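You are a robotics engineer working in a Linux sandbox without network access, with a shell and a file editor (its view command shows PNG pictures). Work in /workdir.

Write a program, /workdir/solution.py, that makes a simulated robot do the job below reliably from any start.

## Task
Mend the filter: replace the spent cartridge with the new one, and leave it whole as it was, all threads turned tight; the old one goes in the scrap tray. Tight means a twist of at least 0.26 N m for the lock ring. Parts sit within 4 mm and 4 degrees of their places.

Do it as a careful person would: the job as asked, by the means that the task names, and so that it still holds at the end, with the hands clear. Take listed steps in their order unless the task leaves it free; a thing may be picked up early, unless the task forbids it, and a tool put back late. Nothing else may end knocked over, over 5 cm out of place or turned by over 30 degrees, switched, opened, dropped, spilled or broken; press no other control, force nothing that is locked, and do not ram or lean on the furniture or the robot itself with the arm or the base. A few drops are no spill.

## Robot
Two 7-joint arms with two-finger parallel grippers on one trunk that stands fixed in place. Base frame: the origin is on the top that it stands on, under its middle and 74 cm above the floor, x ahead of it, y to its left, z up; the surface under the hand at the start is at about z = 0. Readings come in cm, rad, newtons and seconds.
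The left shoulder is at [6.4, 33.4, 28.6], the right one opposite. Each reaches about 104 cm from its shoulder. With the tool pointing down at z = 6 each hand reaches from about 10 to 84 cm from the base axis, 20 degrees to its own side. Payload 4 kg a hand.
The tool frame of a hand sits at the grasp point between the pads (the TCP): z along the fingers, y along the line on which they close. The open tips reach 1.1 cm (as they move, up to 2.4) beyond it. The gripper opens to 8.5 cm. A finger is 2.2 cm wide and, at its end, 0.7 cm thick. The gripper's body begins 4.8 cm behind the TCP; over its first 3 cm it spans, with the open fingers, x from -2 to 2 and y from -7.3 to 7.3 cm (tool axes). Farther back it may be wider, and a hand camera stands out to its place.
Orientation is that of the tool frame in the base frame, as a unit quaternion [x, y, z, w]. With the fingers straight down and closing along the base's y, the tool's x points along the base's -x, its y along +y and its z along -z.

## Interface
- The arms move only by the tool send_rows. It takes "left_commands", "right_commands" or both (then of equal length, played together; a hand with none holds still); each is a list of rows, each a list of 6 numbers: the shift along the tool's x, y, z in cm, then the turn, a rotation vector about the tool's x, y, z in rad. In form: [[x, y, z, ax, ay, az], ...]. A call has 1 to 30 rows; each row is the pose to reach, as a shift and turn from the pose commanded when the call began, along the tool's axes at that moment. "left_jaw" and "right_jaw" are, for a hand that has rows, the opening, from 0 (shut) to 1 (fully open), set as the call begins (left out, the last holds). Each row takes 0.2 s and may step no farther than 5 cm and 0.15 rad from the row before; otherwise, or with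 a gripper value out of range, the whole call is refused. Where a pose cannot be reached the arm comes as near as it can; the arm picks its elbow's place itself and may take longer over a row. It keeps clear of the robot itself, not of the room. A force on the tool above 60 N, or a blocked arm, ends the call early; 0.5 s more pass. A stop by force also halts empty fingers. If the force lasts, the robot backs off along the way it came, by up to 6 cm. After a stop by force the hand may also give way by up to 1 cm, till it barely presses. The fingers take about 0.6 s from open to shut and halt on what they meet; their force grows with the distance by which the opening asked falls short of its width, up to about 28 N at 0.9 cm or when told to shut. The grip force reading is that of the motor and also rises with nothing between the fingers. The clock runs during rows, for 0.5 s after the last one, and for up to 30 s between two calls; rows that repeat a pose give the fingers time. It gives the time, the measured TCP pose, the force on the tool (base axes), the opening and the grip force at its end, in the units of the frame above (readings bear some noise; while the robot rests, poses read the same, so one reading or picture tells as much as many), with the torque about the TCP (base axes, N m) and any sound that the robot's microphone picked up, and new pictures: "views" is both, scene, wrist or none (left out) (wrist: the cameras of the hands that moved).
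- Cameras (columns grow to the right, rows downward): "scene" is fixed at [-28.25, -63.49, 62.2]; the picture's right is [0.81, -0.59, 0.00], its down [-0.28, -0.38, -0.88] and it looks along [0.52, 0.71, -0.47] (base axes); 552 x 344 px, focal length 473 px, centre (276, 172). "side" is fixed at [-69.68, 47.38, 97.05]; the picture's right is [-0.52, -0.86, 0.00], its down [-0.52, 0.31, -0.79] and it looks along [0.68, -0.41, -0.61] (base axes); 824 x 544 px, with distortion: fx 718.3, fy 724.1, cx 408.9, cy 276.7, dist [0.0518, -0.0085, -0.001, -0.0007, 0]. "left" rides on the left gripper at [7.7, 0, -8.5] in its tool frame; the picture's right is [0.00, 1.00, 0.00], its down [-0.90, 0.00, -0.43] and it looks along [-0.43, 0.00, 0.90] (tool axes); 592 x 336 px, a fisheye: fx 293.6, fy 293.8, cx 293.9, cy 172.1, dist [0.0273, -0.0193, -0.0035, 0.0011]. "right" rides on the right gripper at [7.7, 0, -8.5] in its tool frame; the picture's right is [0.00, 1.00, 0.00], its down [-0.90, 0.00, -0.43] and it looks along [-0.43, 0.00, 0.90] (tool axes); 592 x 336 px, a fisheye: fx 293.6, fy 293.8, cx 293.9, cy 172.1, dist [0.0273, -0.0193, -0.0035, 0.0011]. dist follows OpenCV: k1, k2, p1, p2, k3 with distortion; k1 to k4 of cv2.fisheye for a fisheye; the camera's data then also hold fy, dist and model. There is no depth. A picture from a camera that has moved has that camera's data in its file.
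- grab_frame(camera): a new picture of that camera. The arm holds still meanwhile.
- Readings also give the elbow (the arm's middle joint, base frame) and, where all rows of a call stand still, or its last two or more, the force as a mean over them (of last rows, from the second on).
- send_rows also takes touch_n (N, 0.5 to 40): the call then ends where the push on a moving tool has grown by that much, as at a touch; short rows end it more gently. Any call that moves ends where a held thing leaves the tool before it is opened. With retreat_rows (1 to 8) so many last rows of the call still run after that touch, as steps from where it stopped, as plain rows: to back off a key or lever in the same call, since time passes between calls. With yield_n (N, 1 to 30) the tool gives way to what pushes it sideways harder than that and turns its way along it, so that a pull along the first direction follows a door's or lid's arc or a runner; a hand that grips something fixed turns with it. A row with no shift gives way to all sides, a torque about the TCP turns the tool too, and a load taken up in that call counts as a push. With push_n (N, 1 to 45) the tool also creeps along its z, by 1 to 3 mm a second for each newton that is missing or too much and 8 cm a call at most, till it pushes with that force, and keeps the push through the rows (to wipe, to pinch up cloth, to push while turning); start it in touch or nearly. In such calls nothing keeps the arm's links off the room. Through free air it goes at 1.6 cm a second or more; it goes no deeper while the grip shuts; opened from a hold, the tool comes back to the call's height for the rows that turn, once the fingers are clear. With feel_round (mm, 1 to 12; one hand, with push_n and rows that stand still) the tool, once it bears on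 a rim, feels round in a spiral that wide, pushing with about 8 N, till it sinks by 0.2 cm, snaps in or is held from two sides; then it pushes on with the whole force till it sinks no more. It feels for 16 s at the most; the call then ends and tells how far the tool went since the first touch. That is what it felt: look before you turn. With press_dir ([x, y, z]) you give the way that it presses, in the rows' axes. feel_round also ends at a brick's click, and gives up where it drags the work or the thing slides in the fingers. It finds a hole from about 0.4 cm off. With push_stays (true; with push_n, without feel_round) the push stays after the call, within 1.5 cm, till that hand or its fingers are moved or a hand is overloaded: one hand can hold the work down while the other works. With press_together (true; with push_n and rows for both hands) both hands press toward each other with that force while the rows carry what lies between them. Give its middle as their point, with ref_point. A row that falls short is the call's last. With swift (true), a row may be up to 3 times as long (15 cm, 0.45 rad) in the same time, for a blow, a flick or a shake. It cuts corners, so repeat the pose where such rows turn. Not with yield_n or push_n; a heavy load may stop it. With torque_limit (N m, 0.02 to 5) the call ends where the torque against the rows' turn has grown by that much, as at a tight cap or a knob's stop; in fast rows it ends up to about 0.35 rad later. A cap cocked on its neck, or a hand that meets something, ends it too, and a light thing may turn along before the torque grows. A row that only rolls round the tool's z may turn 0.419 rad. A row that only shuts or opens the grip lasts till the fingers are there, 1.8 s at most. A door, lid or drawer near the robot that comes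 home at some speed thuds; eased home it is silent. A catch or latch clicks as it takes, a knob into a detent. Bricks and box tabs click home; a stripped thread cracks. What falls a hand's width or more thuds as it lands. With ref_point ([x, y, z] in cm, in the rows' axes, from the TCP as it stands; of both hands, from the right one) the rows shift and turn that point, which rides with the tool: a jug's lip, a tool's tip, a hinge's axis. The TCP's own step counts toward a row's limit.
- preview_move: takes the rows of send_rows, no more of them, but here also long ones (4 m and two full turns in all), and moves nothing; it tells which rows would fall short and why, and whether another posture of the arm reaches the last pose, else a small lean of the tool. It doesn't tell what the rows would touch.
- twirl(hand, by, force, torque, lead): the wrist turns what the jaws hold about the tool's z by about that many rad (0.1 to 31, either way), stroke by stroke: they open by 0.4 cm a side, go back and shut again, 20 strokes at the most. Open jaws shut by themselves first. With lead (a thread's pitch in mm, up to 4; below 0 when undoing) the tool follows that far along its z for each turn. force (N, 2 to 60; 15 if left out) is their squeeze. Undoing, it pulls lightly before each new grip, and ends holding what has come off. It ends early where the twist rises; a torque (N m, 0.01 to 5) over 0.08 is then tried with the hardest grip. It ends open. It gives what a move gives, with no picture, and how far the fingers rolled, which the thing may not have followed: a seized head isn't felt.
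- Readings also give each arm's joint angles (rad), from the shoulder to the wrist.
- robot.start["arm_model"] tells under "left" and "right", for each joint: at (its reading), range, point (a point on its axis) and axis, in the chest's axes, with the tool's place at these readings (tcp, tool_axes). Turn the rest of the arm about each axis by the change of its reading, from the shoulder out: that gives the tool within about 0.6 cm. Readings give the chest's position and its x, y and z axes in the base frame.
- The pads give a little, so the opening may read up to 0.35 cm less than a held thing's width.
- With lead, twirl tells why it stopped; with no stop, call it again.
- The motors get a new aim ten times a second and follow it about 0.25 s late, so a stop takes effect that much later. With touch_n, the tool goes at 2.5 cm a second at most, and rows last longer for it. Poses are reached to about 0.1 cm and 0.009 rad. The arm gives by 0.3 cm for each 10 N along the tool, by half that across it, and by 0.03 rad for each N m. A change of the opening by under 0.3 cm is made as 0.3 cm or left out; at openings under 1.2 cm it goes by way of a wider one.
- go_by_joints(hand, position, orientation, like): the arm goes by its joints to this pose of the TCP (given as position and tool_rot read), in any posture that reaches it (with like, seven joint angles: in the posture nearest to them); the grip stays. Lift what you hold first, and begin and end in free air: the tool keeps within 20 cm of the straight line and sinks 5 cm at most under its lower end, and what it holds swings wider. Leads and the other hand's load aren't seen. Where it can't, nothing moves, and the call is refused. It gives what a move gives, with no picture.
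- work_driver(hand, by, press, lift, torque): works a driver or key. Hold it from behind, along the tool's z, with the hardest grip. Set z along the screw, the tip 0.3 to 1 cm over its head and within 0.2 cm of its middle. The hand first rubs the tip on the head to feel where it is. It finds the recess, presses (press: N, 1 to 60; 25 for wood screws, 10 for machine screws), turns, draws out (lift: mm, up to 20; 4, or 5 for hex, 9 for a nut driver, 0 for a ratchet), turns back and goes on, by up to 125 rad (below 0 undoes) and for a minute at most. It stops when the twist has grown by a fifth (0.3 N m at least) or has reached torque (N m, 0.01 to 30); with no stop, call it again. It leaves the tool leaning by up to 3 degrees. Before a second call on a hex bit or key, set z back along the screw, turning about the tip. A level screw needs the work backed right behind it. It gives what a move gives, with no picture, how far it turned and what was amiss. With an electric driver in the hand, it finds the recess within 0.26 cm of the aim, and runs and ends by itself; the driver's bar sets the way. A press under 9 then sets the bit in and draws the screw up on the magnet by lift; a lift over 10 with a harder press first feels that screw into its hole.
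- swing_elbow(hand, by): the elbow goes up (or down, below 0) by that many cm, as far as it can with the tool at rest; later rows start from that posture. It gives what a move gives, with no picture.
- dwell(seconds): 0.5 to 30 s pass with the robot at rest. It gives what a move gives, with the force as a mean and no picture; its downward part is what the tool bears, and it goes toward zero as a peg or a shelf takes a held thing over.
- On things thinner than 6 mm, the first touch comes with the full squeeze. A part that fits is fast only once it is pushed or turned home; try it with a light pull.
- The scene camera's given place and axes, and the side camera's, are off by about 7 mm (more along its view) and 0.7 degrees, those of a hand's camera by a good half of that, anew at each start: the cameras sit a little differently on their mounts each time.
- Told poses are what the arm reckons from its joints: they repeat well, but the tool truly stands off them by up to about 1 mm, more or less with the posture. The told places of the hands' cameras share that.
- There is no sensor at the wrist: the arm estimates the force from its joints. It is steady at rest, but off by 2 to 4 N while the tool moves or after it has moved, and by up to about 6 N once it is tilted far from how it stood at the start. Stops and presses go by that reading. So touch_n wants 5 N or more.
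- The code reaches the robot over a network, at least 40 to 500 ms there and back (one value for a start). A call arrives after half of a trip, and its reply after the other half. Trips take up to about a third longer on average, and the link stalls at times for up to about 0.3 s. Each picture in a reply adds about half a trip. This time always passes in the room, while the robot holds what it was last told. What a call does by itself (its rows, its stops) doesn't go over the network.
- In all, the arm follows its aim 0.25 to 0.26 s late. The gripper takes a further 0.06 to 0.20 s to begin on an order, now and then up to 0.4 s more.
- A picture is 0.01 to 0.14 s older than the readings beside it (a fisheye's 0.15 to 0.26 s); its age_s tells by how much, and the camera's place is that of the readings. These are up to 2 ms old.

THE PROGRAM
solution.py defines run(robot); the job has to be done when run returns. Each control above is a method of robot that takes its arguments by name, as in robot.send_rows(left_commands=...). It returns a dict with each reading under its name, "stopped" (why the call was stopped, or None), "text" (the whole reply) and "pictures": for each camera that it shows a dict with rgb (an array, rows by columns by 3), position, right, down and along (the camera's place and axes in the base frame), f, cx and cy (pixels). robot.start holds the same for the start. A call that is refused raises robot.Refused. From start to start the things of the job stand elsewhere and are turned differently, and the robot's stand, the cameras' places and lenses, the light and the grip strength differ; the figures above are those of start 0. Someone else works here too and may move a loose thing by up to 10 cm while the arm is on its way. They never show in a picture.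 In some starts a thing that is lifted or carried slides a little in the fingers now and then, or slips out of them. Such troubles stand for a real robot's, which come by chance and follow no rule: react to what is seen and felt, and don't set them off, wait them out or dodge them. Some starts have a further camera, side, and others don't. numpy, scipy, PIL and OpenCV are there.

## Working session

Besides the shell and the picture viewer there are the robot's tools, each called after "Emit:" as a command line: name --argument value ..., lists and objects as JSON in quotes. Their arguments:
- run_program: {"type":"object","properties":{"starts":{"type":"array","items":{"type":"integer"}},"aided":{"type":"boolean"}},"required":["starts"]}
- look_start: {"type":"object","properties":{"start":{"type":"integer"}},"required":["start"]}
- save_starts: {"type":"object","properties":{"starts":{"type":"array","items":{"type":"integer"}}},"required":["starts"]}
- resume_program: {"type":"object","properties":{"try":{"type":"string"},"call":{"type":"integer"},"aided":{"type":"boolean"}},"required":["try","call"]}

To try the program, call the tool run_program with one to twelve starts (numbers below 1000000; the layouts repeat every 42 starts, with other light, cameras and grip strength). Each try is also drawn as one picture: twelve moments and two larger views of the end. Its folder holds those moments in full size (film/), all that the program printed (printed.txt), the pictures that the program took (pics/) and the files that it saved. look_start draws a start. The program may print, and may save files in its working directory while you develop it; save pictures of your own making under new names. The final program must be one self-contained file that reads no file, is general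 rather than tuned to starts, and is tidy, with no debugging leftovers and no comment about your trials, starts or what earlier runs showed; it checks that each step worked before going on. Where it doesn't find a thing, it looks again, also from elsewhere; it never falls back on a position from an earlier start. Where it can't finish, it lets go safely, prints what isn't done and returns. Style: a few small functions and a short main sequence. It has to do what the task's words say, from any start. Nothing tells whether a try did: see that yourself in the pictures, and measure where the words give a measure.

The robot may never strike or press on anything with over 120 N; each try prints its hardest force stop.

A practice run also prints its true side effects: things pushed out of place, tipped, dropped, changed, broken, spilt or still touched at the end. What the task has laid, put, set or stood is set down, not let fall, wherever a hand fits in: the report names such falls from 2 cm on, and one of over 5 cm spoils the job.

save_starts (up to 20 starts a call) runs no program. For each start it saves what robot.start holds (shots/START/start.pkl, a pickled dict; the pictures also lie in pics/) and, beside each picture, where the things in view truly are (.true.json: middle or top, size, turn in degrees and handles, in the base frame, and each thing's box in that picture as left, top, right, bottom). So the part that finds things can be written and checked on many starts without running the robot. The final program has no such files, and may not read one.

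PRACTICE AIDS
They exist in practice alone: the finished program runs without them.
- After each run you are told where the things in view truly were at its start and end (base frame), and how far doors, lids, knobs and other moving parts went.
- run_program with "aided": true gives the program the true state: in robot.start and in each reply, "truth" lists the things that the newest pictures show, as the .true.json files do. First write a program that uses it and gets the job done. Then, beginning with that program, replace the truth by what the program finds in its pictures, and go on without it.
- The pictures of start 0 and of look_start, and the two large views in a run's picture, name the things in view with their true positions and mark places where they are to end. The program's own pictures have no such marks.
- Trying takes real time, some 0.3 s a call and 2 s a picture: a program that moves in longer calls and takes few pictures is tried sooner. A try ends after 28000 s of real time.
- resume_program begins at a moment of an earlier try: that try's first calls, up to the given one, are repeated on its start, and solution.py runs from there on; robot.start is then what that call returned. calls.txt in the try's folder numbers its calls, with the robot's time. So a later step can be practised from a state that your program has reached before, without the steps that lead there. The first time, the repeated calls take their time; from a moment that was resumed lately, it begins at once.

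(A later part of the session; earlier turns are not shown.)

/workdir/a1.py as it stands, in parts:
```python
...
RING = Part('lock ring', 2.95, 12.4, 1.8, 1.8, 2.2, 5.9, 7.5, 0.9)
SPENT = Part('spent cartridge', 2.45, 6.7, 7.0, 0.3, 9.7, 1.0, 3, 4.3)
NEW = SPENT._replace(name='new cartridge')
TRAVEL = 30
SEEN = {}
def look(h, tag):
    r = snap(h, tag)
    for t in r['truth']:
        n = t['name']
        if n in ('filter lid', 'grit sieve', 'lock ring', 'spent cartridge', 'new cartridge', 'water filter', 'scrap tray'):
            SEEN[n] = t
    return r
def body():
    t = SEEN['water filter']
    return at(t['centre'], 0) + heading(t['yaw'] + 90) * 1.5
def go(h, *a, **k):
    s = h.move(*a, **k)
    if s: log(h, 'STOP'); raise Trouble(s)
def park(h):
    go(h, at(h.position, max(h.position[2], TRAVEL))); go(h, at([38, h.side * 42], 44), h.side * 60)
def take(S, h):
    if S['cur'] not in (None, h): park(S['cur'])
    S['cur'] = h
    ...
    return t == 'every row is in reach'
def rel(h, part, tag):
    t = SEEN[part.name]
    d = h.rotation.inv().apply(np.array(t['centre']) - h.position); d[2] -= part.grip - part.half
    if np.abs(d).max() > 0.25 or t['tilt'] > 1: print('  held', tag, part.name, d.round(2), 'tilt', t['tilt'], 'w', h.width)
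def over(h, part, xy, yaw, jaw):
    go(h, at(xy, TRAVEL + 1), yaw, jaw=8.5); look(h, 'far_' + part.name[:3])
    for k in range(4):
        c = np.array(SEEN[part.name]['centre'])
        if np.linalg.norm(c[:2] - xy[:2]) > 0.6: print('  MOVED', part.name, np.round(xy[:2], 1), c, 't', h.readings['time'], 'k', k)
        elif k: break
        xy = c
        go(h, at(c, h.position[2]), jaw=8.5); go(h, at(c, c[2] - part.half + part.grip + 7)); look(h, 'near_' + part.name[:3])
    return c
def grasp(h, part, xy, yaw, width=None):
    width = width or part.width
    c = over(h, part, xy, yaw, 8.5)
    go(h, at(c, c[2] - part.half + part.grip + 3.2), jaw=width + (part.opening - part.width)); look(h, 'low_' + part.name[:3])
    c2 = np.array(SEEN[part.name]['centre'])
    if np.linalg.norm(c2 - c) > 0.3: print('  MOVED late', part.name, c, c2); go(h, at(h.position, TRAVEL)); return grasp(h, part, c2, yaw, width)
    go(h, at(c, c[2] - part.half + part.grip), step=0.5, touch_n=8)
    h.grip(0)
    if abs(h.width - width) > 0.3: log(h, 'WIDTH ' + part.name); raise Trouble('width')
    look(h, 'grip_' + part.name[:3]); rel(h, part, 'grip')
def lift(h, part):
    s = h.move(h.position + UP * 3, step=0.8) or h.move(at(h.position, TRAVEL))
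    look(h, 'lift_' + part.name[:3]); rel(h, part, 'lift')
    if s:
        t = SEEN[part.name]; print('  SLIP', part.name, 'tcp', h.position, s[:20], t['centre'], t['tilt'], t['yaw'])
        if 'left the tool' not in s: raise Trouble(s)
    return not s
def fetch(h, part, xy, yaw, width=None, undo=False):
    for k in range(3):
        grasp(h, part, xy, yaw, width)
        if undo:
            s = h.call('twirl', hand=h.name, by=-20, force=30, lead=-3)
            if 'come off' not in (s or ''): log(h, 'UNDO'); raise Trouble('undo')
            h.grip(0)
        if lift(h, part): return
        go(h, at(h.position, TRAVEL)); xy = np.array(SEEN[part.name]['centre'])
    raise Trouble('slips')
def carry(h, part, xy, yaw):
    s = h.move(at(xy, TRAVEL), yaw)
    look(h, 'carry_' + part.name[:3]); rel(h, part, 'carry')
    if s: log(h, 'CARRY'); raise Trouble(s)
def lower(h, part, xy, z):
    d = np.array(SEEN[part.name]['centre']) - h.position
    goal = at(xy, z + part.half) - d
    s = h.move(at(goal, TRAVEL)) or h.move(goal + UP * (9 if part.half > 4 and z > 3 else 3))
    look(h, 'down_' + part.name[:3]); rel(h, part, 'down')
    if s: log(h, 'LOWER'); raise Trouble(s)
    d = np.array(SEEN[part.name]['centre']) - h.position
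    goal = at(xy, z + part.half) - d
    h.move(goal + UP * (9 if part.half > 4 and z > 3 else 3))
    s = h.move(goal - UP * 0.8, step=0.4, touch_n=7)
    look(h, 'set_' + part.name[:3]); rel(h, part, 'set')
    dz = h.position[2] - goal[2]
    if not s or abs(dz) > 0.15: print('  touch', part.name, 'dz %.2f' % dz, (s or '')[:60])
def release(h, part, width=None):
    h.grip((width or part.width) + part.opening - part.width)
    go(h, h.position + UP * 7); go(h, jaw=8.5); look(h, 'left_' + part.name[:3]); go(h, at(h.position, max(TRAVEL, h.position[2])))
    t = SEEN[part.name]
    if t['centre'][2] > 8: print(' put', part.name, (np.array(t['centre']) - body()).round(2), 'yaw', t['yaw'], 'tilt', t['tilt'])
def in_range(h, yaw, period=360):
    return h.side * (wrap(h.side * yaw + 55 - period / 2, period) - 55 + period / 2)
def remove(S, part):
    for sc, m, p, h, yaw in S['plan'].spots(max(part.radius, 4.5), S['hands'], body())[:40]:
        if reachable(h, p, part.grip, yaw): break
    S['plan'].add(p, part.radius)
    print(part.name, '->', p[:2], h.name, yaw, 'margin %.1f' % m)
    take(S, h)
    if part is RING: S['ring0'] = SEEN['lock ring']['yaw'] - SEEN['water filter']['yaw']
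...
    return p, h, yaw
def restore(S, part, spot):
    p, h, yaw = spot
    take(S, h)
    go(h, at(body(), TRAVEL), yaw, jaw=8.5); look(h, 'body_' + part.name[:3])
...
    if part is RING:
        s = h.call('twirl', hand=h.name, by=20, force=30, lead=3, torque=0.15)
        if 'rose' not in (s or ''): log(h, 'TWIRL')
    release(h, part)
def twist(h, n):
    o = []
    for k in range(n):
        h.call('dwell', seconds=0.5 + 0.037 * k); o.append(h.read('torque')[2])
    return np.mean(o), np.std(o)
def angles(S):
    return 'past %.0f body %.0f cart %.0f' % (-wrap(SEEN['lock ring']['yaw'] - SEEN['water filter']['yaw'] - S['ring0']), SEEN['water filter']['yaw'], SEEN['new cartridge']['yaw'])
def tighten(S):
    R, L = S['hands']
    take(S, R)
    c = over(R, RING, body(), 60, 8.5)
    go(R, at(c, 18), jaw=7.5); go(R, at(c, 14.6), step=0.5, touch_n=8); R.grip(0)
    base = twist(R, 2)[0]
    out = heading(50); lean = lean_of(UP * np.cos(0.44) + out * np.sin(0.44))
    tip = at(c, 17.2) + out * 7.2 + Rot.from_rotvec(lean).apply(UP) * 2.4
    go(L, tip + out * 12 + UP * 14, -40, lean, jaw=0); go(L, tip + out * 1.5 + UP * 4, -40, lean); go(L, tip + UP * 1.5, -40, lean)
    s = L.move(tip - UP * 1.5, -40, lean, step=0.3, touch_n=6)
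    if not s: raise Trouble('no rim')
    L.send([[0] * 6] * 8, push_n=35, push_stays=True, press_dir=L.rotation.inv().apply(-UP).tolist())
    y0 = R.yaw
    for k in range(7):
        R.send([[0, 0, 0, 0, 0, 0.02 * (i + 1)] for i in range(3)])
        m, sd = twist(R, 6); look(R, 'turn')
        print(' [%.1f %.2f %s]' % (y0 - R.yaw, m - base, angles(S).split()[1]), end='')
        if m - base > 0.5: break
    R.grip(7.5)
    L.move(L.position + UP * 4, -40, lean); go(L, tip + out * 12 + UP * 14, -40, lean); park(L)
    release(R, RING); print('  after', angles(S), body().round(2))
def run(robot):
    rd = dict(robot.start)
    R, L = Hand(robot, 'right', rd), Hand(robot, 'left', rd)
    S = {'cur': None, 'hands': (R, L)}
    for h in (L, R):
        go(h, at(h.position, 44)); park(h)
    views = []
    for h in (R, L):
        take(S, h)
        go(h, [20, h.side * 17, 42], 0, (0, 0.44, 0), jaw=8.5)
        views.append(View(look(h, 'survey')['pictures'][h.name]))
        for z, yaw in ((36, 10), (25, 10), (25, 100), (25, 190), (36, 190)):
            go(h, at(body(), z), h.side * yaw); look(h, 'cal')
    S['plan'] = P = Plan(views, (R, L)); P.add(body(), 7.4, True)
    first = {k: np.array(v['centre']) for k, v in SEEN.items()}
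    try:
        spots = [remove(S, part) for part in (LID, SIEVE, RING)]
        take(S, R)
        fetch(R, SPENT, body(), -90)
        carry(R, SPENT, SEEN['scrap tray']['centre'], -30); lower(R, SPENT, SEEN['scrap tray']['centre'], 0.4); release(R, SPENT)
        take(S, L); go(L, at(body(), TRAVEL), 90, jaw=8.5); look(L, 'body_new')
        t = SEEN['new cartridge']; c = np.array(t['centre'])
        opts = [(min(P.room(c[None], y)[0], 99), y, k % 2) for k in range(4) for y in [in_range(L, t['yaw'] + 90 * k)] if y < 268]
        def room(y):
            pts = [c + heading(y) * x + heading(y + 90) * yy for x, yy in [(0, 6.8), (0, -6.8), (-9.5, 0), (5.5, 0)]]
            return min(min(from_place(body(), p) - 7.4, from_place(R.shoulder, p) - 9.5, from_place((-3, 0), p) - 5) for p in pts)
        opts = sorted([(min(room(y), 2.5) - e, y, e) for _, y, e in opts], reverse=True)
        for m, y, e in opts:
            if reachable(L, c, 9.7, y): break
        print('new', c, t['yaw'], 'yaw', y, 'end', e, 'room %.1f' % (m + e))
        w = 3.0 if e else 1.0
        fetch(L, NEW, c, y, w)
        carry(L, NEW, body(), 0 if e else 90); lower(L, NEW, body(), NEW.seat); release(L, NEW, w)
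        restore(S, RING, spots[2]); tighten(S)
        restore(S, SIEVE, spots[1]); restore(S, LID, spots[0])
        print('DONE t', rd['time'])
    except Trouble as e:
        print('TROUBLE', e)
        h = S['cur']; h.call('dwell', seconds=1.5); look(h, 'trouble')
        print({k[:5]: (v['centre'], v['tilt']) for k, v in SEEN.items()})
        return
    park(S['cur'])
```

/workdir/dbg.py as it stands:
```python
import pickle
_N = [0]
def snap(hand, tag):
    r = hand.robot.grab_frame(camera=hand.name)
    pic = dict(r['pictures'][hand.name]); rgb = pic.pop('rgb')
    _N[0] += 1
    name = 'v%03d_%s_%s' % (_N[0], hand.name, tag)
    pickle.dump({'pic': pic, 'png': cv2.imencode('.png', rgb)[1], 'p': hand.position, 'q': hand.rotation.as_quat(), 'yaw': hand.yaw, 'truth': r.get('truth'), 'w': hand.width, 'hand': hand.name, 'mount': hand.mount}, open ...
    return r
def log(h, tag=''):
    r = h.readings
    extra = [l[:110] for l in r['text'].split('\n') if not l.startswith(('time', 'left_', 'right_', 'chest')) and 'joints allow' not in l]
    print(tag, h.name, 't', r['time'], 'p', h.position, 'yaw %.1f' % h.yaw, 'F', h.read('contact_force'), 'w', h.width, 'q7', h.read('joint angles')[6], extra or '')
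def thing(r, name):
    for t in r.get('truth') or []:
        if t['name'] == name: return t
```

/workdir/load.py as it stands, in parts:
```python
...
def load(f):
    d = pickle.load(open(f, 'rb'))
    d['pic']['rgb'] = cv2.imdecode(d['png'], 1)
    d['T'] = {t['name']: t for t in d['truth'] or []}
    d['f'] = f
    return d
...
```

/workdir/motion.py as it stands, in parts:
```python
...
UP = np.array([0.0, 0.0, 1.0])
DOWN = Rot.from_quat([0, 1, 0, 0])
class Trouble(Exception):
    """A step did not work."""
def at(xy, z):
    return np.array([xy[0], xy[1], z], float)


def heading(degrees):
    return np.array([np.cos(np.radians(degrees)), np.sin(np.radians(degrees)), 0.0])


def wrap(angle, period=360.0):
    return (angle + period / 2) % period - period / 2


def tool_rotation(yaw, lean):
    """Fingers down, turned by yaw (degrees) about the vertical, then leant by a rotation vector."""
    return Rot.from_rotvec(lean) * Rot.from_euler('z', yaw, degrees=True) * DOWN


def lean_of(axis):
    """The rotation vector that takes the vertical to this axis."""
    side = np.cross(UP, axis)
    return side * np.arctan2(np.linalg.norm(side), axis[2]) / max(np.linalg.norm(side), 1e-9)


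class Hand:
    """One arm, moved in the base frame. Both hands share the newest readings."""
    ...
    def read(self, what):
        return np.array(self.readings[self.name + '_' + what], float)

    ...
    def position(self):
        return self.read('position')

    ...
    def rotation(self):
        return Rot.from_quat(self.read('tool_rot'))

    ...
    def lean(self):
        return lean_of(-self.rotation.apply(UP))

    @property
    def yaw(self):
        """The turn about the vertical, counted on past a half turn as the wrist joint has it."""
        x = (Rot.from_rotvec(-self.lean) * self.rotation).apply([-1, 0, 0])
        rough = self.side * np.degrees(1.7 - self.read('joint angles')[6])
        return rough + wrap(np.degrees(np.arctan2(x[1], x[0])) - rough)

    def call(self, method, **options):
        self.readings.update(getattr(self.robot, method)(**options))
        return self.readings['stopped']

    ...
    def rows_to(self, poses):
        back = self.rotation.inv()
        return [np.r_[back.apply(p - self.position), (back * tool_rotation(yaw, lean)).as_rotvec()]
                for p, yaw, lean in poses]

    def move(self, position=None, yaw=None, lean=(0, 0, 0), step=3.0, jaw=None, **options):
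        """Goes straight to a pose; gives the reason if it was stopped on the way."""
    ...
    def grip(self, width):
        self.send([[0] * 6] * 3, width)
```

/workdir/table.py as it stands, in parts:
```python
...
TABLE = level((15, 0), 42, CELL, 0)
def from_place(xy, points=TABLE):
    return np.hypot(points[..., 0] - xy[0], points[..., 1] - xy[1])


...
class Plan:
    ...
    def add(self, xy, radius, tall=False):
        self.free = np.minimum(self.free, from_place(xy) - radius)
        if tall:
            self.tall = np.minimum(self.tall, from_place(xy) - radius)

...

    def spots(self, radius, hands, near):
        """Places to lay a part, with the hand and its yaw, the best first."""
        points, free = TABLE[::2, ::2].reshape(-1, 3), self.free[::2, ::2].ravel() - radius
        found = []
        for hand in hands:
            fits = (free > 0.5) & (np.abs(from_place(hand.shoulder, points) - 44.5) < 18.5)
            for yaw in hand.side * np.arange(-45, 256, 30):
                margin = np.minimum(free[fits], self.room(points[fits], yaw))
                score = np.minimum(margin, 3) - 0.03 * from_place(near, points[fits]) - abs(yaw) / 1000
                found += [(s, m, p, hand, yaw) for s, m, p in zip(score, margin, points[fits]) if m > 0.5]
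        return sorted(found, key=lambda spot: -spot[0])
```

```bash
cd /workdir && cat > scan.py <<'EOF'
import sys; from load import *
for run in sys.argv[1:]:
    last={}
    for f in sorted(glob.glob(f'runs/{run}/v*.pkl')):
        d=pickle.load(open(f,'rb')); T={t['name']:t for t in d['truth'] or []}
        for n in ('water filter','scrap tray','new cartridge'):
            if n in T:
                k=(T[n]['centre'],T[n]['yaw'],T[n]['tilt'])
                if n in last and last[n]!=k and (n!='new cartridge' or k[0][2]<4.5): print(run,f.split('/')[-1],n,last[n],'->',k)
                last[n]=k
EOF
python3 scan.py 017_start28 017_start1 017_start3; python3 -c "
import pickle
s=pickle.load(open('/workdir/shots/7/start.pkl','rb'))
import pprint; pprint.pprint(s['arm_model'],width=200,compact=True)"
```

```text
017_start28 v035_left_lift_loc.pkl water filter ([15.0, 3.0, 8.6], -90.0, 0) -> ([15.4, 3.3, 8.6], -97.0, 0)
017_start1 v053_left_grip_new.pkl new cartridge ([5.4, -11.5, 4.3], -36.0, 0) -> ([5.3, -11.6, 4.3], -36.0, 0)
017_start1 v068_right_left_loc.pkl water filter ([15.0, 3.0, 8.6], -90.0, 0) -> ([15.0, 3.0, 8.6], -91.0, 0)
017_start1 v075_right_turn.pkl water filter ([15.0, 3.0, 8.6], -91.0, 0) -> ([15.0, 3.1, 8.6], -91.0, 0)
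017_start1 v076_right_turn.pkl water filter ([15.0, 3.1, 8.6], -91.0, 0) -> ([15.0, 3.2, 8.6], -93.0, 0)
017_start3 v053_left_grip_new.pkl new cartridge ([17.2, -18.8, 4.3], -69.0, 0) -> ([17.2, -18.8, 4.3], -69.0, 1)
017_start3 v068_left_left_loc.pkl water filter ([20.0, 3.0, 8.6], -90.0, 0) -> ([20.0, 3.0, 8.6], -91.0, 0)
017_start3 v073_right_turn.pkl water filter ([20.0, 3.0, 8.6], -91.0, 0) -> ([20.0, 3.0, 8.6], -92.0, 0)
017_start3 v075_right_turn.pkl water filter ([20.0, 3.0, 8.6], -92.0, 0) -> ([20.0, 3.1, 8.6], -92.0, 0)
{'left': {'at': [0.51278, -0.04957, 0.03875, 1.6064, 0.00209, 1.58441, 2.66721],
          'axis': [[0.0, 0.0, -1.0], [0.4906, 0.8714, 0.0], [-0.0432, 0.0243, 0.9988], [0.4566, 0.8897, -0.0019], [0.8896, -0.4565, 0.0138], [0.4566, 0.8897, 0.0002], [0.0003, 0.0, -1.0]],
          'point': [[6.0, 33.0, -12.83], [6.26, 33.47, 0.0], [5.67, 34.54, 21.02], [4.47, 34.48, 42.03], [22.72, 24.4, 42.32], [32.14, 19.55, 42.47], [32.13, 19.53, 25.72]],
          'range': [[-3.05433, 3.05433], [-2.19911, 2.19911], [-3.05433, 3.05433], [0.03491, 2.53073], [-3.05433, 3.05433], [-2.04204, 2.04204], [-3.05433, 3.05433]],
          'slides': [False, False, False, False, False, False, False],
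          'tcp': [32.14, 19.53, 11.52],
          'tool_axes': [[-1.0, -0.0002, -0.0003], [-0.0002, 1.0, 0.0], [0.0003, 0.0, -1.0]]},
 'right': {'at': [0.62273, 0.12305, 0.0089, 1.33971, -0.00017, 1.67866, 2.52793],
           'axis': [[0.0, 0.0, 1.0], [-0.5832, 0.8123, 0.0], [-0.0997, -0.0716, -0.9924], [-0.576, 0.8174, -0.0011], [-0.8126, -0.5728, -0.1079], [-0.576, 0.8174, -0.001], [-0.0008, 0.0006, 1.0]],
           'point': [[6.0, -33.0, -12.83], [6.31, -33.44, 0.0], [8.78, -32.45, 20.88], [10.51, -30.42, 41.76], [27.08, -17.96, 44.01], [35.68, -11.88, 45.15], [35.68, -11.88, 28.41]],
           'range': [[-3.05433, 3.05433], [-2.19911, 2.19911], [-3.05433, 3.05433], [0.03491, 2.53073], [-3.05433, 3.05433], [-2.04204, 2.04204], [-3.05433, 3.05433]],
           'slides': [False, False, False, False, False, False, False],
           'tcp': [35.69, -11.89, 14.2],
           'tool_axes': [[-1.0, -0.0002, -0.0008], [-0.0002, 1.0, -0.0006], [0.0008, -0.0006, -1.0]]}}
```

View /workdir/runs/017_start28/film.png

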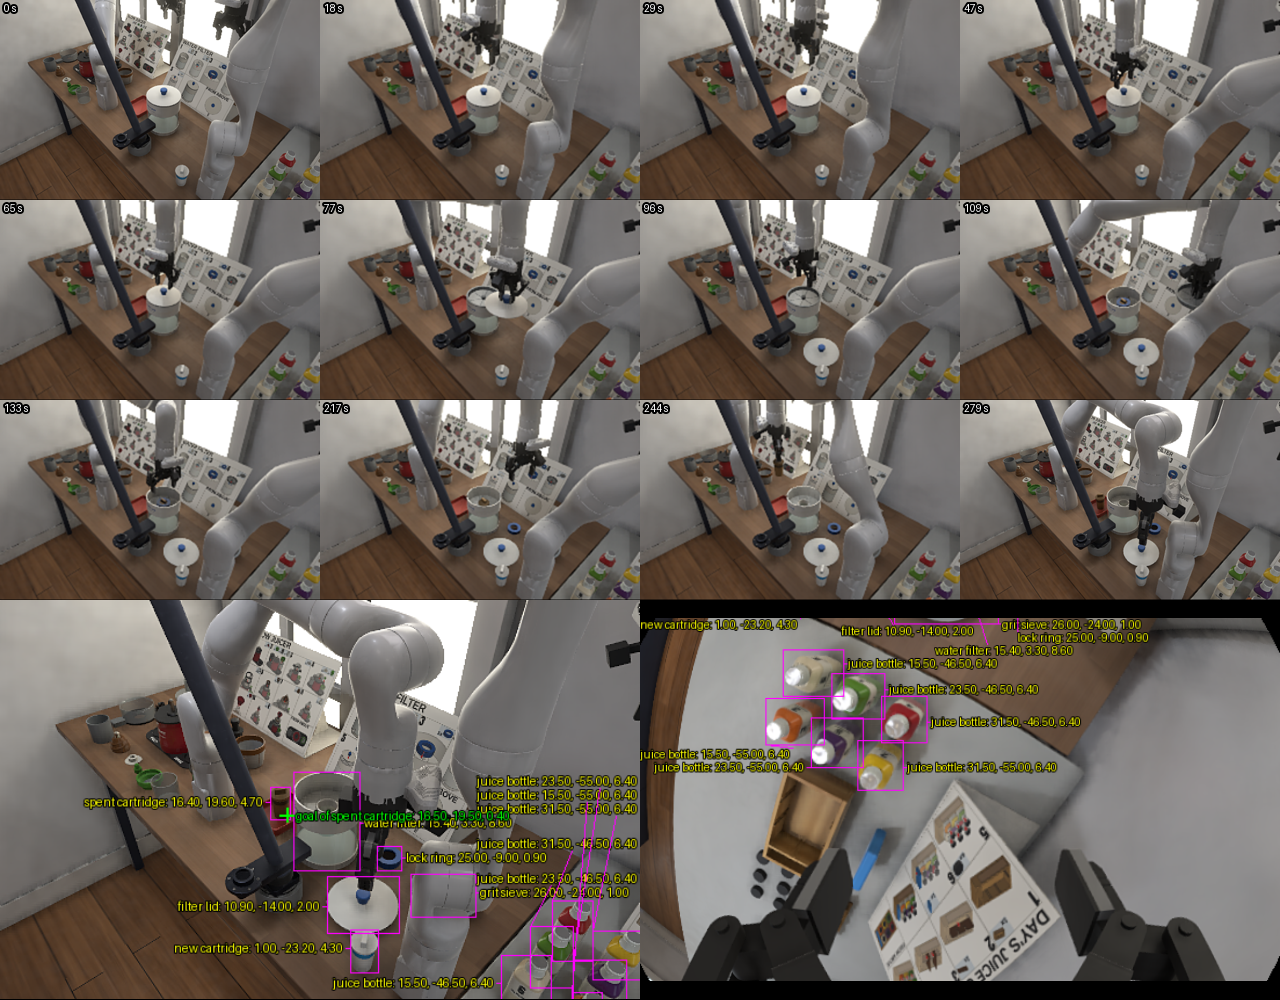

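```bash
cd /workdir && for s in 28 3 7 5; do grep -n -B2 -A2 twirl runs/017_start$s/calls.txt | cut -c1-260 | head -12; echo; done; ls runs/017_start28/film
```

```text
108-108 139.2 s send_rows
109-109 139.3 s grab_frame
110:110 193.0 s twirl
111-111 194.2 s send_rows
112-112 196.0 s send_rows

101-101 132.9 s send_rows
102-102 133.0 s grab_frame
103:103 177.9 s twirl
104-104 179.1 s send_rows
105-105 180.8 s send_rows
--
203-203 319.3 s send_rows
204-204 319.4 s grab_frame
205:205 365.6 s twirl
206-206 366.8 s send_rows
207-207 368.4 s send_rows

117-117 153.1 s send_rows
118-118 153.2 s grab_frame
119:119 212.2 s twirl
120-120 213.3 s send_rows
121-121 215.1 s send_rows

103-103 138.7 s send_rows
104-104 138.8 s grab_frame
105:105 196.5 s twirl
106-106 197.7 s send_rows
107-107 199.6 s send_rows
--
205-205 339.2 s send_rows
206-206 339.3 s grab_frame
207:207 384.7 s twirl
208-208 385.9 s send_rows
209-209 387.5 s send_rows

00_0s.png
01_18s.png
02_29s.png
03_47s.png
04_65s.png
05_77s.png
06_96s.png
07_109s.png
08_133s.png
09_217s.png
10_244s.png
11_279s.png
```

```bash
cd /workdir && cat > e1.py <<'EOF'
def run(robot):
    rd = dict(robot.start)
    L = Hand(robot, 'left', rd) if 'arm_model' in rd else None
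    if L is None:
        robot.start['arm_model'] = {k: {'point': [[0,0,0],[6.3,33.4*s,0]]} for k, s in (('left', 1), ('right', -1))}
        L = Hand(robot, 'left', rd)
    log(L); print(L.read('joint angles'))
    for k in range(8):
        s = L.call('twirl', hand='left', by=-2.5, force=30, lead=-3)
        r = snap(L, 't'); log(L); print(L.read('joint angles'), L.lean.round(3), [(t['centre'], t['yaw'], t['tilt']) for t in r['truth'] if t['name'] in ('lock ring', 'water filter')])
        if s: break
EOF
cat motion.py dbg.py e1.py > solution.py
```

```text
(no output)
```

Emit:
resume_program --try "017_start28" --call 109 --aided true

```text
start 28: the program ran to its end; ended at 212 s after 8 calls; force stops 0; side effects: wf ring is still touched; picture: runs/018_start28/film.png
truly, at the start (base frame, cm): new cartridge middle [1.0, -23.2, 4.3], turned 32.0 degrees; grit sieve middle [16.5, 3.0, 16.6], turned -90.0 degrees; filter lid middle [16.5, 3.0, 18.9], turned -90.0 degrees; scrap top [16.5, 19.5, 0.4], turned -90.0 degrees; leaflet middle [45.2, 4.2, 13.3], turned -92.0 degrees; leaflet middle [47.8, 57.0, 13.3], turned -90.0 degrees; water filter middle [15.0, 3.0, 8.6], turned -90.0 degrees; strainer basket middle [25.0, 44.5, 3.7], turned -90.0 degrees
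truly, at the end (base frame, cm): new cartridge middle [1.0, -23.2, 4.3], turned 32.0 degrees; grit sieve middle [26.0, -24.0, 1.0], turned -90.0 degrees; filter lid middle [10.9, -14.0, 2.0], turned -89.0 degrees; lock ring middle [16.7, 2.8, 14.2], turned 123.0 degrees; spent cartridge middle [16.6, 2.9, 11.0], turned -88.0 degrees; scrap top [16.5, 19.5, 0.4], turned -90.0 degrees; water filter middle [15.2, 2.8, 8.6], turned -88.0 degrees; scrap tray middle [16.5, 19.5, 1.3], turned -90.0 degrees; leaflet middle [45.2, 4.2, 13.3], turned -92.0 degrees; juice bottle middle [31.5, -46.5, 6.4], turned -90.0 degrees; juice bottle middle [31.5, -55.0, 6.4], turned -90.0 degrees; juice bottle middle [23.5, -46.5, 6.4], turned -90.0 degrees; juice bottle middle [23.5, -55.0, 6.4], turned -90.0 degrees; strainer basket middle [25.0, 44.5, 3.7], turned -90.0 degrees
 left t 139.3 p [16.52  2.94 14.59] yaw 75.0 F [ 2.1 -0.4  2.1] w 6.0 q7 1.236 ['taken']
[ 2.094  0.435  1.155  2.182 -0.545  0.852  1.236]
 left t 158.2 p [16.82  1.98 14.61] yaw 96.8 F [-0.3  2.4  1.2] w 7.48 q7 0.735 ['fingers rolled: -2.496', 'strokes: 2']
[ 1.95   0.377  0.948  2.154 -0.449  0.808  0.735] [-0.012  0.011  0.   ] [([16.7, 2.9, 13.4], 54.0, 0), ([15.2, 2.8, 8.6], -88.0, 0)]
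 left t 180.0 p [16.67  2.92 14.73] yaw 118.8 F [-0.4  1.3  0. ] w 7.4 q7 0.271 ['fingers rolled: -2.496', 'strokes: 3']
[ 1.915  0.326  0.873  2.183 -0.374  0.766  0.271] [-0.014 -0.001  0.   ] [([16.6, 2.9, 13.5], -163.0, 0), ([15.2, 2.8, 8.6], -88.0, 0)]
 left t 202.4 p [16.71  2.87 14.9 ] yaw 140.5 F [0.7 0.  0. ] w 7.28 q7 -0.134 ['fingers rolled: -2.496', 'strokes: 3']
[ 1.883  0.311  0.831  2.182 -0.347  0.761 -0.134] [-0.018  0.002  0.   ] [([16.7, 2.9, 13.6], -20.0, 0), ([15.2, 2.8, 8.6], -88.0, 0)]
 left t 211.6 p [16.68  2.9  15.56] yaw 283.4 F [ 0.6  1.2 -0.4] w 5.96 q7 -2.164 ['fingers rolled: -2.496', 'strokes: 2', 'stopped: it has come off its thread and is still held']
[ 2.243  0.59   1.477  2.182 -0.724  1.016 -2.164] [-0.018 -0.001  0.   ] [([16.7, 2.8, 14.2], 123.0, 1), ([15.2, 2.8, 8.6], -88.0, 0)]
```

```bash
cd /workdir && python3 - <<'EOF'
s=open('motion.py').read()
s=s.replace('''    """Fingers down, turned by yaw (degrees) about the vertical, then leant by a rotation vector."""
    return Rot.from_rotvec(lean) * Rot.from_euler('z', yaw, degrees=True) * DOWN''','''    """Fingers down, leant by a rotation vector, then turned by yaw (degrees) about the vertical."""
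    return about_vertical(yaw) * Rot.from_rotvec(lean) * DOWN''')
s=s.replace('''def tool_rotation(''','''def about_vertical(degrees):
    return Rot.from_euler('z', degrees, degrees=True)


def tool_rotation(''')
s=s.replace('''        return lean_of(-self.rotation.apply(UP))
''','''        return about_vertical(-self.yaw).apply(lean_of(-self.rotation.apply(UP)))
''')
s=s.replace('''        x = (Rot.from_rotvec(-self.lean) * self.rotation).apply([-1, 0, 0])
        rough = self.side * np.degrees(1.7 - self.read('joint angles')[6])
        return rough + wrap(np.degrees(np.arctan2(x[1], x[0])) - rough)
''','''        x = (Rot.from_rotvec(-lean_of(-self.rotation.apply(UP))) * self.rotation).apply([-1, 0, 0])
        rough = self.bearing(self.position) + self.side * (180 - np.degrees(self.read('joint angles')[6]))
        return rough + wrap(np.degrees(np.arctan2(x[1], x[0])) - rough)

    def bearing(self, point):
        return np.degrees(np.arctan2(point[1] - self.shoulder[1], point[0] - self.shoulder[0]))

    def wind(self, point, yaw):
        """How far the wrist joint is wound from its end at this pose; it spans a little under 360."""
        return self.side * (yaw - self.bearing(point))

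    def swing(self, position, yaw, lean=(0, 0, 0)):
        """Goes to a pose high above the table, with the elbow put back over the arm's line."""
        like = [-self.side * np.radians(self.bearing(position)), 0.2, 0, 1.6, 0, 1.3,
                np.radians(180 - self.wind(position, yaw))]
        return self.call('go_by_joints', hand=self.name, position=list(map(float, position)),
                         orientation=tool_rotation(yaw, lean).as_quat().tolist(), like=list(map(float, like)))
''')
open('motion.py','w').write(s)
EOF
python3 - <<'EOF'
import pickle,json,glob,numpy as np
o=[]
for s in range(42):
    for f in sorted(glob.glob(f'/workdir/shots/{s}/pics/*.true.json')+glob.glob(f'/workdir/shots/{s}/*.true.json')):
        j=json.load(open(f)); j=j if isinstance(j,list) else j.get('things',j)
        t=[t for t in j if t['name']=='new cartridge']
        if t:
            c=t[0]['centre']; o.append((round(float(np.hypot(c[0]-6,c[1]+33)),1),s,c[:2],t[0]['yaw'])); break
print(sorted(o)[:14], len(o))
EOF
cat > e1.py <<'EOF'
def J(h, tag=''): print(tag, h.name, h.position.round(1), 'yaw %.0f' % h.yaw, h.read('joint angles').round(2), 'elbow', h.read('elbow').round(0), h.readings['time'], (h.readings['stopped'] or ''))
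def run(robot):
    rd = dict(robot.start)
    R, L = Hand(robot, 'right', rd), Hand(robot, 'left', rd)
    L.swing([38, 42, 44], 60); J(L)
    for park, pyaw in (([38, -42, 44], -60), ([30, -62, 42], -110), ([45, -60, 40], -110), ([10, -68, 40], -150)):
        R.swing(park, pyaw); J(R)
        L.swing([12, -8, 38], 90); J(L)
        for c in ((4.4, -23.2), (1, -23.2), (8, -23.2), (5, -20)):
            line = ''
            for yaw in (0, 45, 90, 135, 180, 225, 270):
                line += ' %d:' % yaw
                for pitch in (0, 0.2, 0.4):
                    sgn = 1 if heading(yaw) @ np.array([0.2, 1, 0]) > 0 else -1
                    lean = (0, sgn * pitch, 0)
                    ax = -tool_rotation(yaw, lean).apply(UP)
                    g = at(c, 9.7)
                    poses = [(L.position, (90 + yaw) / 2, (0, 0, 0)), (L.position, yaw, lean), (g + ax * 22, yaw, lean), (g, yaw, lean)]
                    t = robot.preview_move(left_commands=np.array(L.rows_to(poses)).tolist())['text']
                    line += 'Y' if t == 'every row is in reach' else 'o' if 'other arm' in t else 'b' if 'body' in t else 'j'
            print(c, line)
    snap(R, 'x')
EOF
cat motion.py dbg.py e1.py > solution.py
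```

```text
[(9.9, 7, [4.4, -23.2], -86.0), (11.0, 28, [1.0, -23.2], 32.0), (14.6, 9, [13.2, -20.3], -90.0), (15.5, 30, [17.2, -22.3], -67.0), (15.8, 31, [17.2, -21.9], -161.0), (16.0, 39, [5.7, -17.0], -41.0), (17.6, 35, [0.6, -16.2], -44.0), (18.1, 3, [17.2, -18.8], -69.0), (18.5, 36, [9.1, -14.8], 17.0), (18.8, 13, [11.1, -14.9], -139.0), (18.8, 26, [20.0, -20.4], 9.0), (18.8, 38, [4.6, -14.3], 88.0), (19.5, 12, [14.0, -15.2], -133.0), (19.8, 4, [9.4, -13.5], 35.0)] 42
```

Emit:
run_program --starts '[7]' --aided true

```text
start 7: the program ran to its end; ended at 58 s after 346 calls; force stops 0; side effects: none; picture: runs/019_start7/film.png
truly, at the start (base frame, cm): new cartridge middle [4.4, -23.2, 4.3], turned -86.0 degrees; grit sieve middle [16.5, 3.0, 16.6], turned -90.0 degrees; filter lid middle [16.5, 3.0, 18.9], turned -90.0 degrees; scrap top [16.5, 19.5, 0.4], turned -90.0 degrees; leaflet middle [41.8, -9.8, 13.3], turned -100.0 degrees; water filter middle [15.0, 3.0, 8.6], turned -90.0 degrees; scrap tray middle [16.5, 19.5, 1.3], turned -90.0 degrees
truly, at the end (base frame, cm): new cartridge middle [4.4, -23.2, 4.3], turned -86.0 degrees; grit sieve middle [16.5, 3.0, 16.6], turned -90.0 degrees; filter lid middle [16.5, 3.0, 18.9], turned -90.0 degrees; scrap top [16.5, 19.5, 0.4], turned -90.0 degrees; water filter middle [15.0, 3.0, 8.6], turned -90.0 degrees; juice bottle middle [15.5, -55.0, 6.4], turned -90.0 degrees; juice bottle middle [23.5, -55.0, 6.4], turned -90.0 degrees; bottle crate middle [23.0, -74.0, 3.3], turned -90.0 degrees; juice bottle middle [15.5, -46.5, 6.4], turned -90.0 degrees; leaflet middle [41.8, -9.8, 13.3], turned -100.0 degrees; juice bottle middle [31.5, -55.0, 6.4], turned -90.0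 degrees; juice bottle middle [23.5, -46.5, 6.4], turned -90.0 degrees
 left [38.  42.1 44. ] yaw 60 [-0.34  0.05 -0.06  1.38 -0.    1.71  2.38] elbow [ 8. 34. 71.] 3.0 
 right [ 38. -42.  44.] yaw -60 [-0.25  0.05  0.04  1.38 -0.    1.71  2.38] elbow [  8. -34.  71.] 6.3 
 left [12. -8. 38.] yaw 90 [ 1.38  0.24 -0.06  1.35  0.01  1.56  0.14] elbow [ 8. 23. 69.] 13.5 
(4.4, -23.2)  0:ooo 45:ooo 90:ooo 135:ooo 180:ooo 225:oYY 270:oYY
(1, -23.2)  0:ooo 45:oob 90:ooY 135:oob 180:ooo 225:oob 270:oYY
(8, -23.2)  0:oob 45:ooo 90:ooo 135:ooo 180:oob 225:oYY 270:oYY
(5, -20)  0:ooY 45:oYY 90:ooY 135:oYb 180:ooY 225:YYY 270:YYY
 right [ 30. -62.  42.] yaw -110 [-0.87  0.15  0.02  1.33 -0.01  1.66  2.11] elbow [ 10. -38.  70.] 24.5 
 left [12. -8. 38.] yaw 90 [ 1.38  0.24 -0.06  1.35  0.01  1.56  0.14] elbow [ 8. 23. 69.] 25.3 
(4.4, -23.2)  0:ooo 45:ooY 90:ooo 135:ooo 180:ooo 225:oYY 270:oYY
(1, -23.2)  0:ooo 45:oob 90:ooY 135:oob 180:ooo 225:oob 270:YYY
(8, -23.2)  0:oob 45:ooo 90:ooo 135:ooY 180:oob 225:oYY 270:oYY
(5, -20)  0:ooY 45:YYY 90:ooY 135:oYb 180:ooY 225:YYY 270:YYY
 right [ 45. -60.  40.] yaw -110 [-0.49  0.39  0.2   1.07 -0.08  1.68  1.89] elbow [ 20. -41.  67.] 35.6 
 left [12. -8. 38.] yaw 90 [ 1.38  0.24 -0.06  1.35  0.01  1.56  0.14] elbow [ 8. 23. 69.] 36.5 
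(4.4, -23.2)  0:ooo 45:ooY 90:ooo 135:ooo 180:ooo 225:oYY 270:oYY
(1, -23.2)  0:ooo 45:oob 90:ooY 135:oob 180:ooo 225:oob 270:oYY
(8, -23.2)  0:oob 45:ooo 90:ooo 135:ooY 180:oob 225:oYY 270:oYY
(5, -20)  0:ooY 45:oYY 90:ooY 135:oYb 180:ooY 225:YYY 270:YYY
 right [  9.9 -68.   40. ] yaw -150 [-1.38  0.09  0.09  1.47 -0.01  1.58  1.99] elbow [  6. -37.  71.] 48.3 
 left [12. -8. 38.] yaw 90 [ 1.38  0.24 -0.06  1.35  0.01  1.56  0.14] elbow [ 8. 23. 69.] 49.1 
(4.4, -23.2)  0:ooo 45:ooY 90:ooo 135:ooY 180:ooo 225:oYY 270:oYY
(1, -23.2)  0:ooo 45:oob 90:ooY 135:oob 180:ooo 225:oob 270:YYY
(8, -23.2)  0:oob 45:ooY 90:ooo 135:ooY 180:oob 225:oYY 270:oYY
(5, -20)  0:YYY 45:YYY 90:oYY 135:oYb 180:YYY 225:YYY 270:YYY
```

```bash
cd /workdir && python3 - <<'EOF'
s=open('table.py').read()
a=s.index('    def spots(')
s=s[:a]+'''    def spots(self, radius, hands, source):
        """Places to lay a part that comes from the source, with the hand and its yaw, the best first."""
        points, free = TABLE[::2, ::2].reshape(-1, 3), self.free[::2, ::2].ravel() - radius
        found = []
        for hand in hands:
            for yaw in hand.side * np.arange(-15, 256, 30):
                fits = (free > 0.5) & (np.abs(from_place(hand.shoulder, points) - 44.5) < 18.5)
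                fits &= (np.abs(hand.wind(points.T, yaw) - 180) < 145) & (abs(hand.wind(source, yaw) - 180) < 145)
                margin = np.minimum(free[fits], self.room(points[fits], yaw))
                score = np.minimum(margin, 3) - 0.03 * from_place(source, points[fits]) - abs(yaw) / 1000
                found += [(s, m, p, hand, yaw) for s, m, p in zip(score, margin, points[fits]) if m > 0.5]
        return sorted(found, key=lambda spot: -spot[0])
'''
open('table.py','w').write(s)
s=open('a1.py').read()
a=s.index('def park(h)'); b=s.index('def rel(')
s=s[:a]+'''def axis(yaw, lean): return -tool_rotation(yaw, lean).apply(UP)
def park(h):
    go(h, at(h.position, max(h.position[2], 36))); h.swing([34, h.side * 48, 44], h.side * 100)
def take(S, h, yaw, xy=None):
    if S['cur'] not in (None, h): park(S['cur'])
    S['cur'] = h
    if h.position[2] < 35: go(h, at(h.position, 36))
    h.swing(at(body() if xy is None else xy, 36), yaw)
def reachable(h, poses):
    y0 = h.yaw; p, yaw, lean = poses[0]
    poses = [(h.position + (p - h.position) * f, y0 + (yaw - y0) * f, np.array(lean) * f) for f in (0.33, 0.67)] + poses
    t = h.robot.preview_move(**{h.name + '_commands': np.array(h.rows_to(poses)).tolist()})['text']
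    if t != 'every row is in reach': print('o' if 'other arm' in t else 'b' if 'body' in t else 'j', end='')
    return t == 'every row is in reach'
'''+s[b:]
a=s.index('def over('); b=s.index('def lift(')
s=s[:a]+'''def over(h, part, xy, yaw, lean=(0, 0, 0)):
    ax = axis(yaw, lean); z = SEEN[part.name]['centre'][2] - part.half + part.grip if part.name in SEEN else 15
    go(h, at(xy, z) + ax * (TRAVEL + 1 - z), yaw, lean, jaw=8.5); look(h, 'far_' + part.name[:3])
    for k in range(4):
        c = np.array(SEEN[part.name]['centre'] if part.name in SEEN else at(body(), part.seat + part.half))
        if np.linalg.norm(c[:2] - xy[:2]) > 0.6: print('  MOVED', part.name, np.round(xy[:2], 1), c, 't', h.readings['time'], 'k', k)
        elif k: break
        xy = c; g = at(c, c[2] - part.half + part.grip)
        go(h, g + ax * (h.position[2] - g[2]) / ax[2], yaw, lean, jaw=8.5); go(h, g + ax * 7, yaw, lean); look(h, 'near_' + part.name[:3])
    return c
def grasp(h, part, xy, yaw, width=None, lean=(0, 0, 0)):
    width = width or part.width
    c = over(h, part, xy, yaw, lean); g = at(c, c[2] - part.half + part.grip + 0.7 * abs(lean[1])); ax = axis(yaw, lean)
    go(h, g + ax * 3.2, yaw, lean, jaw=width + (part.opening - part.width)); look(h, 'low_' + part.name[:3])
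    c2 = np.array(SEEN[part.name]['centre'] if part.name in SEEN else c)
    if np.linalg.norm(c2 - c) > 0.3: print('  MOVED late', part.name, c, c2); go(h, at(h.position, TRAVEL), yaw, lean); return grasp(h, part, c2, yaw, width, lean)
    go(h, g, yaw, lean, step=0.5, touch_n=8)
    h.grip(0)
    if abs(h.width - width) > 0.3: log(h, 'WIDTH ' + part.name); raise Trouble('width')
    look(h, 'grip_' + part.name[:3]); h.rel0 = None; rel(h, part, 'grip')
'''+s[b:]
a=s.index('def rel('); b=s.index('def over(')
s=s[:a]+'''def rel(h, part, tag):
    if part.name not in SEEN: return
    t = SEEN[part.name]
    d = h.rotation.inv().apply(np.array(t['centre']) - h.position)
    if h.rel0 is None: h.rel0 = d
    if np.abs(d - h.rel0).max() > 0.2 or t['tilt'] > 2: print('  held', tag, part.name, (d - h.rel0).round(2), 'tilt', t['tilt'], 'w', h.width)
'''+s[b:]
s=s.replace("s = h.move(h.position + UP * 3, step=0.8) or h.move(at(h.position, TRAVEL))","lean = h.keep; ax = axis(h.yaw, lean)\n    s = h.move(h.position + UP * 2, None, lean, step=0.8) or h.move(h.position + ax * (TRAVEL - h.position[2]) / ax[2], None, lean)")
s=s.replace("def fetch(h, part, xy, yaw, width=None, undo=False):","def fetch(h, part, xy, yaw, width=None, undo=False, lean=(0, 0, 0)):\n    h.keep = lean")
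s=s.replace("grasp(h, part, xy, yaw, width)\n        if undo:\n","grasp(h, part, xy, yaw, width, lean)\n        if undo:\n            h.S['ring0'] = SEEN['lock ring']['yaw'] - SEEN['water filter']['yaw'] if 'lock ring' in SEEN else 0\n")
s=s.replace("            h.grip(0)\n        if lift","            h.grip(0); h.rel0 = None\n        if lift")
s=s.replace("go(h, at(h.position, TRAVEL)); xy =","go(h, at(h.position, TRAVEL), None, lean); xy =")
s=s.replace("s = h.move(at(xy, TRAVEL), yaw)","s = h.move(at(xy, TRAVEL), yaw, h.keep)")
s=s.replace("s = h.move(at(goal, TRAVEL)) or h.move(goal + UP * (9 if part.half > 4 and z > 3 else 3))","s = h.move(at(goal, TRAVEL), None, h.keep) or h.move(goal + UP * (9 if part.half > 4 and z > 3 else 3), None, h.keep)")
s=s.replace("    h.move(goal + UP * (9 if part.half > 4 and z > 3 else 3))\n    s = h.move(goal - UP * 0.8, step=0.4, touch_n=7)","    h.move(goal + UP * (9 if part.half > 4 and z > 3 else 3), None, h.keep)\n    s = h.move(goal - UP * 0.8, None, h.keep, step=0.4, touch_n=7)")
s=s.replace("abs(dz) > 0.15","abs(dz) > 0.25")
s=s.replace("    go(h, h.position + UP * 7); go(h, jaw=8.5);","    go(h, h.position + UP * 7, None, h.keep); h.keep = (0, 0, 0); go(h, jaw=8.5);")
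s=s.replace("    if t['centre'][2] > 8: print(","    if t['centre'][2] > 8 and (t['tilt'] or np.abs(np.array(t['centre']) - body())[:2].max() > 0.12): print(")
a=s.index('def in_range('); b=s.index('def twist(')
s=s[:a]+'''def remove(S, part):
    last = None
    for sc, m, p, h, yaw in S['plan'].spots(max(part.radius, 4.5), S['hands'][:1] if part is RING else S['hands'], body())[:60]:
        if last != (h, yaw): take(S, h, yaw); last = (h, yaw)
        if reachable(h, [(at(body(), TRAVEL), yaw, (0, 0, 0)), (at(p, TRAVEL), yaw, (0, 0, 0)), (at(p, part.grip), yaw, (0, 0, 0))]): break
    else: raise Trouble('no spot')
    S['plan'].add(p, part.radius)
    print(part.name[:4], p[:2], h.name[0], yaw, '%.1f;' % m, end=' ')
    fetch(h, part, body(), yaw, undo=part is RING); carry(h, part, p, yaw); lower(h, part, p, 0); release(h, part)
    return p, h, yaw
def restore(S, part, spot):
    p, h, yaw = spot
    take(S, h, yaw)
    go(h, at(body(), TRAVEL), yaw, jaw=8.5); look(h, 'body_' + part.name[:3])
    fetch(h, part, p, yaw); carry(h, part, body(), yaw)
    lower(h, part, body(), part.seat + (0.45 if part is RING else 0))
    if part is RING:
        s = h.call('twirl', hand=h.name, by=20, force=30, lead=3, torque=0.15)
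        if 'rose' not in (s or ''): log(h, 'TWIRL')
    release(h, part)
'''+s[b:]
s=s.replace("    take(S, R)\n    c = over(R, RING, body(), 60, 8.5)","    take(S, R, 50)\n    c = over(R, RING, body(), 50)")
s=s.replace("lean = lean_of(UP * np.cos(0.44) + out * np.sin(0.44))","lean = (-0.44, 0, 0)").replace("Rot.from_rotvec(lean).apply(UP) * 2.4","axis(-40, lean) * 2.4")
s=s.replace("    go(L, tip + out * 12 + UP * 14, -40, lean, jaw=0);","    L.swing(tip + out * 14 + UP * 18, 0, (0, 0, 0)); go(L, tip + out * 12 + UP * 14, -40, lean, jaw=0);")
s=s.replace("% (-wrap(SEEN['lock ring']['yaw'] - SEEN['water filter']['yaw'] - S['ring0'])","% (-wrap(SEEN['lock ring']['yaw'] - SEEN['water filter']['yaw'] - S['ring0'], 180)")
s=s.replace("""    for h in (L, R):
        go(h, at(h.position, 44)); park(h)
""","""    for h in (L, R):
        h.S = S; h.keep = (0, 0, 0); park(h)
""")
s=s.replace("""        take(S, h)
        go(h, [20, h.side * 17, 42], 0, (0, 0.44, 0), jaw=8.5)""","""        if S['cur']: park(S['cur'])
        S['cur'] = h
        h.swing([20, h.side * 17, 42], 0, (0, 0.44, 0))""")
s=s.replace("""        for z, yaw in ((36, 10),""","""        take(S, h, h.side * 10)
        for z, yaw in ((36, 10),""")
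s=s.replace("""        take(S, R)
        fetch(R, SPENT""","""        take(S, R, -90)
        fetch(R, SPENT""")
a=s.index("        take(S, L); go(L"); b=s.index("        restore(S, RING")
s=s[:a]+'''        take(S, L, 90); go(L, at(body(), TRAVEL), 90, jaw=8.5); look(L, 'body_new')
        go(L, at(body() + [0, -12, 0], 36), 90); look(L, 'seek_new')
        t = SEEN['new cartridge']; c = np.array(t['centre'])
        def room(y):
            pts = [c + heading(y) * x + heading(y + 90) * yy for x, yy in [(0, 6.8), (0, -6.8), (-9.5, 0), (5.5, 0)]]
            return min(from_place(body(), p) - 7.4 for p in pts)
        opts = []
        for k in range(-4, 8):
            for slack in (0, -15, 15):
                y = t['yaw'] + 90 * k + slack
                if abs(L.wind(c, y) - 180) < 165 and room(y) > 1:
                    for pitch in (0, 0.2, -0.2, 0.4, -0.4):
                        opts.append((min(room(y), 2.5) - k % 2 - abs(slack) / 10 - abs(pitch) * 12 - (abs(L.wind(c, y) - 180) > 140), y, k % 2, pitch))
        for m, y, e, pitch in sorted(opts, reverse=True):
            lean = (0, pitch, 0); g = at(c, 9.7)
            if reachable(L, [(L.position, y, lean), (g + axis(y, lean) * 22, y, lean), (g, y, lean)]): break
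        else: raise Trouble('no way to new')
        print('new', c[:2], 'yaw', y, 'end', e, 'pitch', pitch, 'room %.1f' % room(y))
        w = 3.0 if e else 1.0
        go(L, None, y, lean)
        fetch(L, NEW, c, y, w, lean=lean)
        carry(L, NEW, body(), min((0, 180) if e else (90, 270), key=lambda a: abs(a - min(y, 170)))); lower(L, NEW, body(), NEW.seat); release(L, NEW, w)
'''+s[b:]
s=s.replace("    release(R, RING); print('  after', angles(S), body().round(2))","    release(R, RING); print(' after', angles(S), body()[:2].round(1))")
open('a1.py','w').write(s)
EOF
cat motion.py vision.py table.py dbg.py a1.py > solution.py; python3 -m py_compile solution.py
```

```text
(no output)
```

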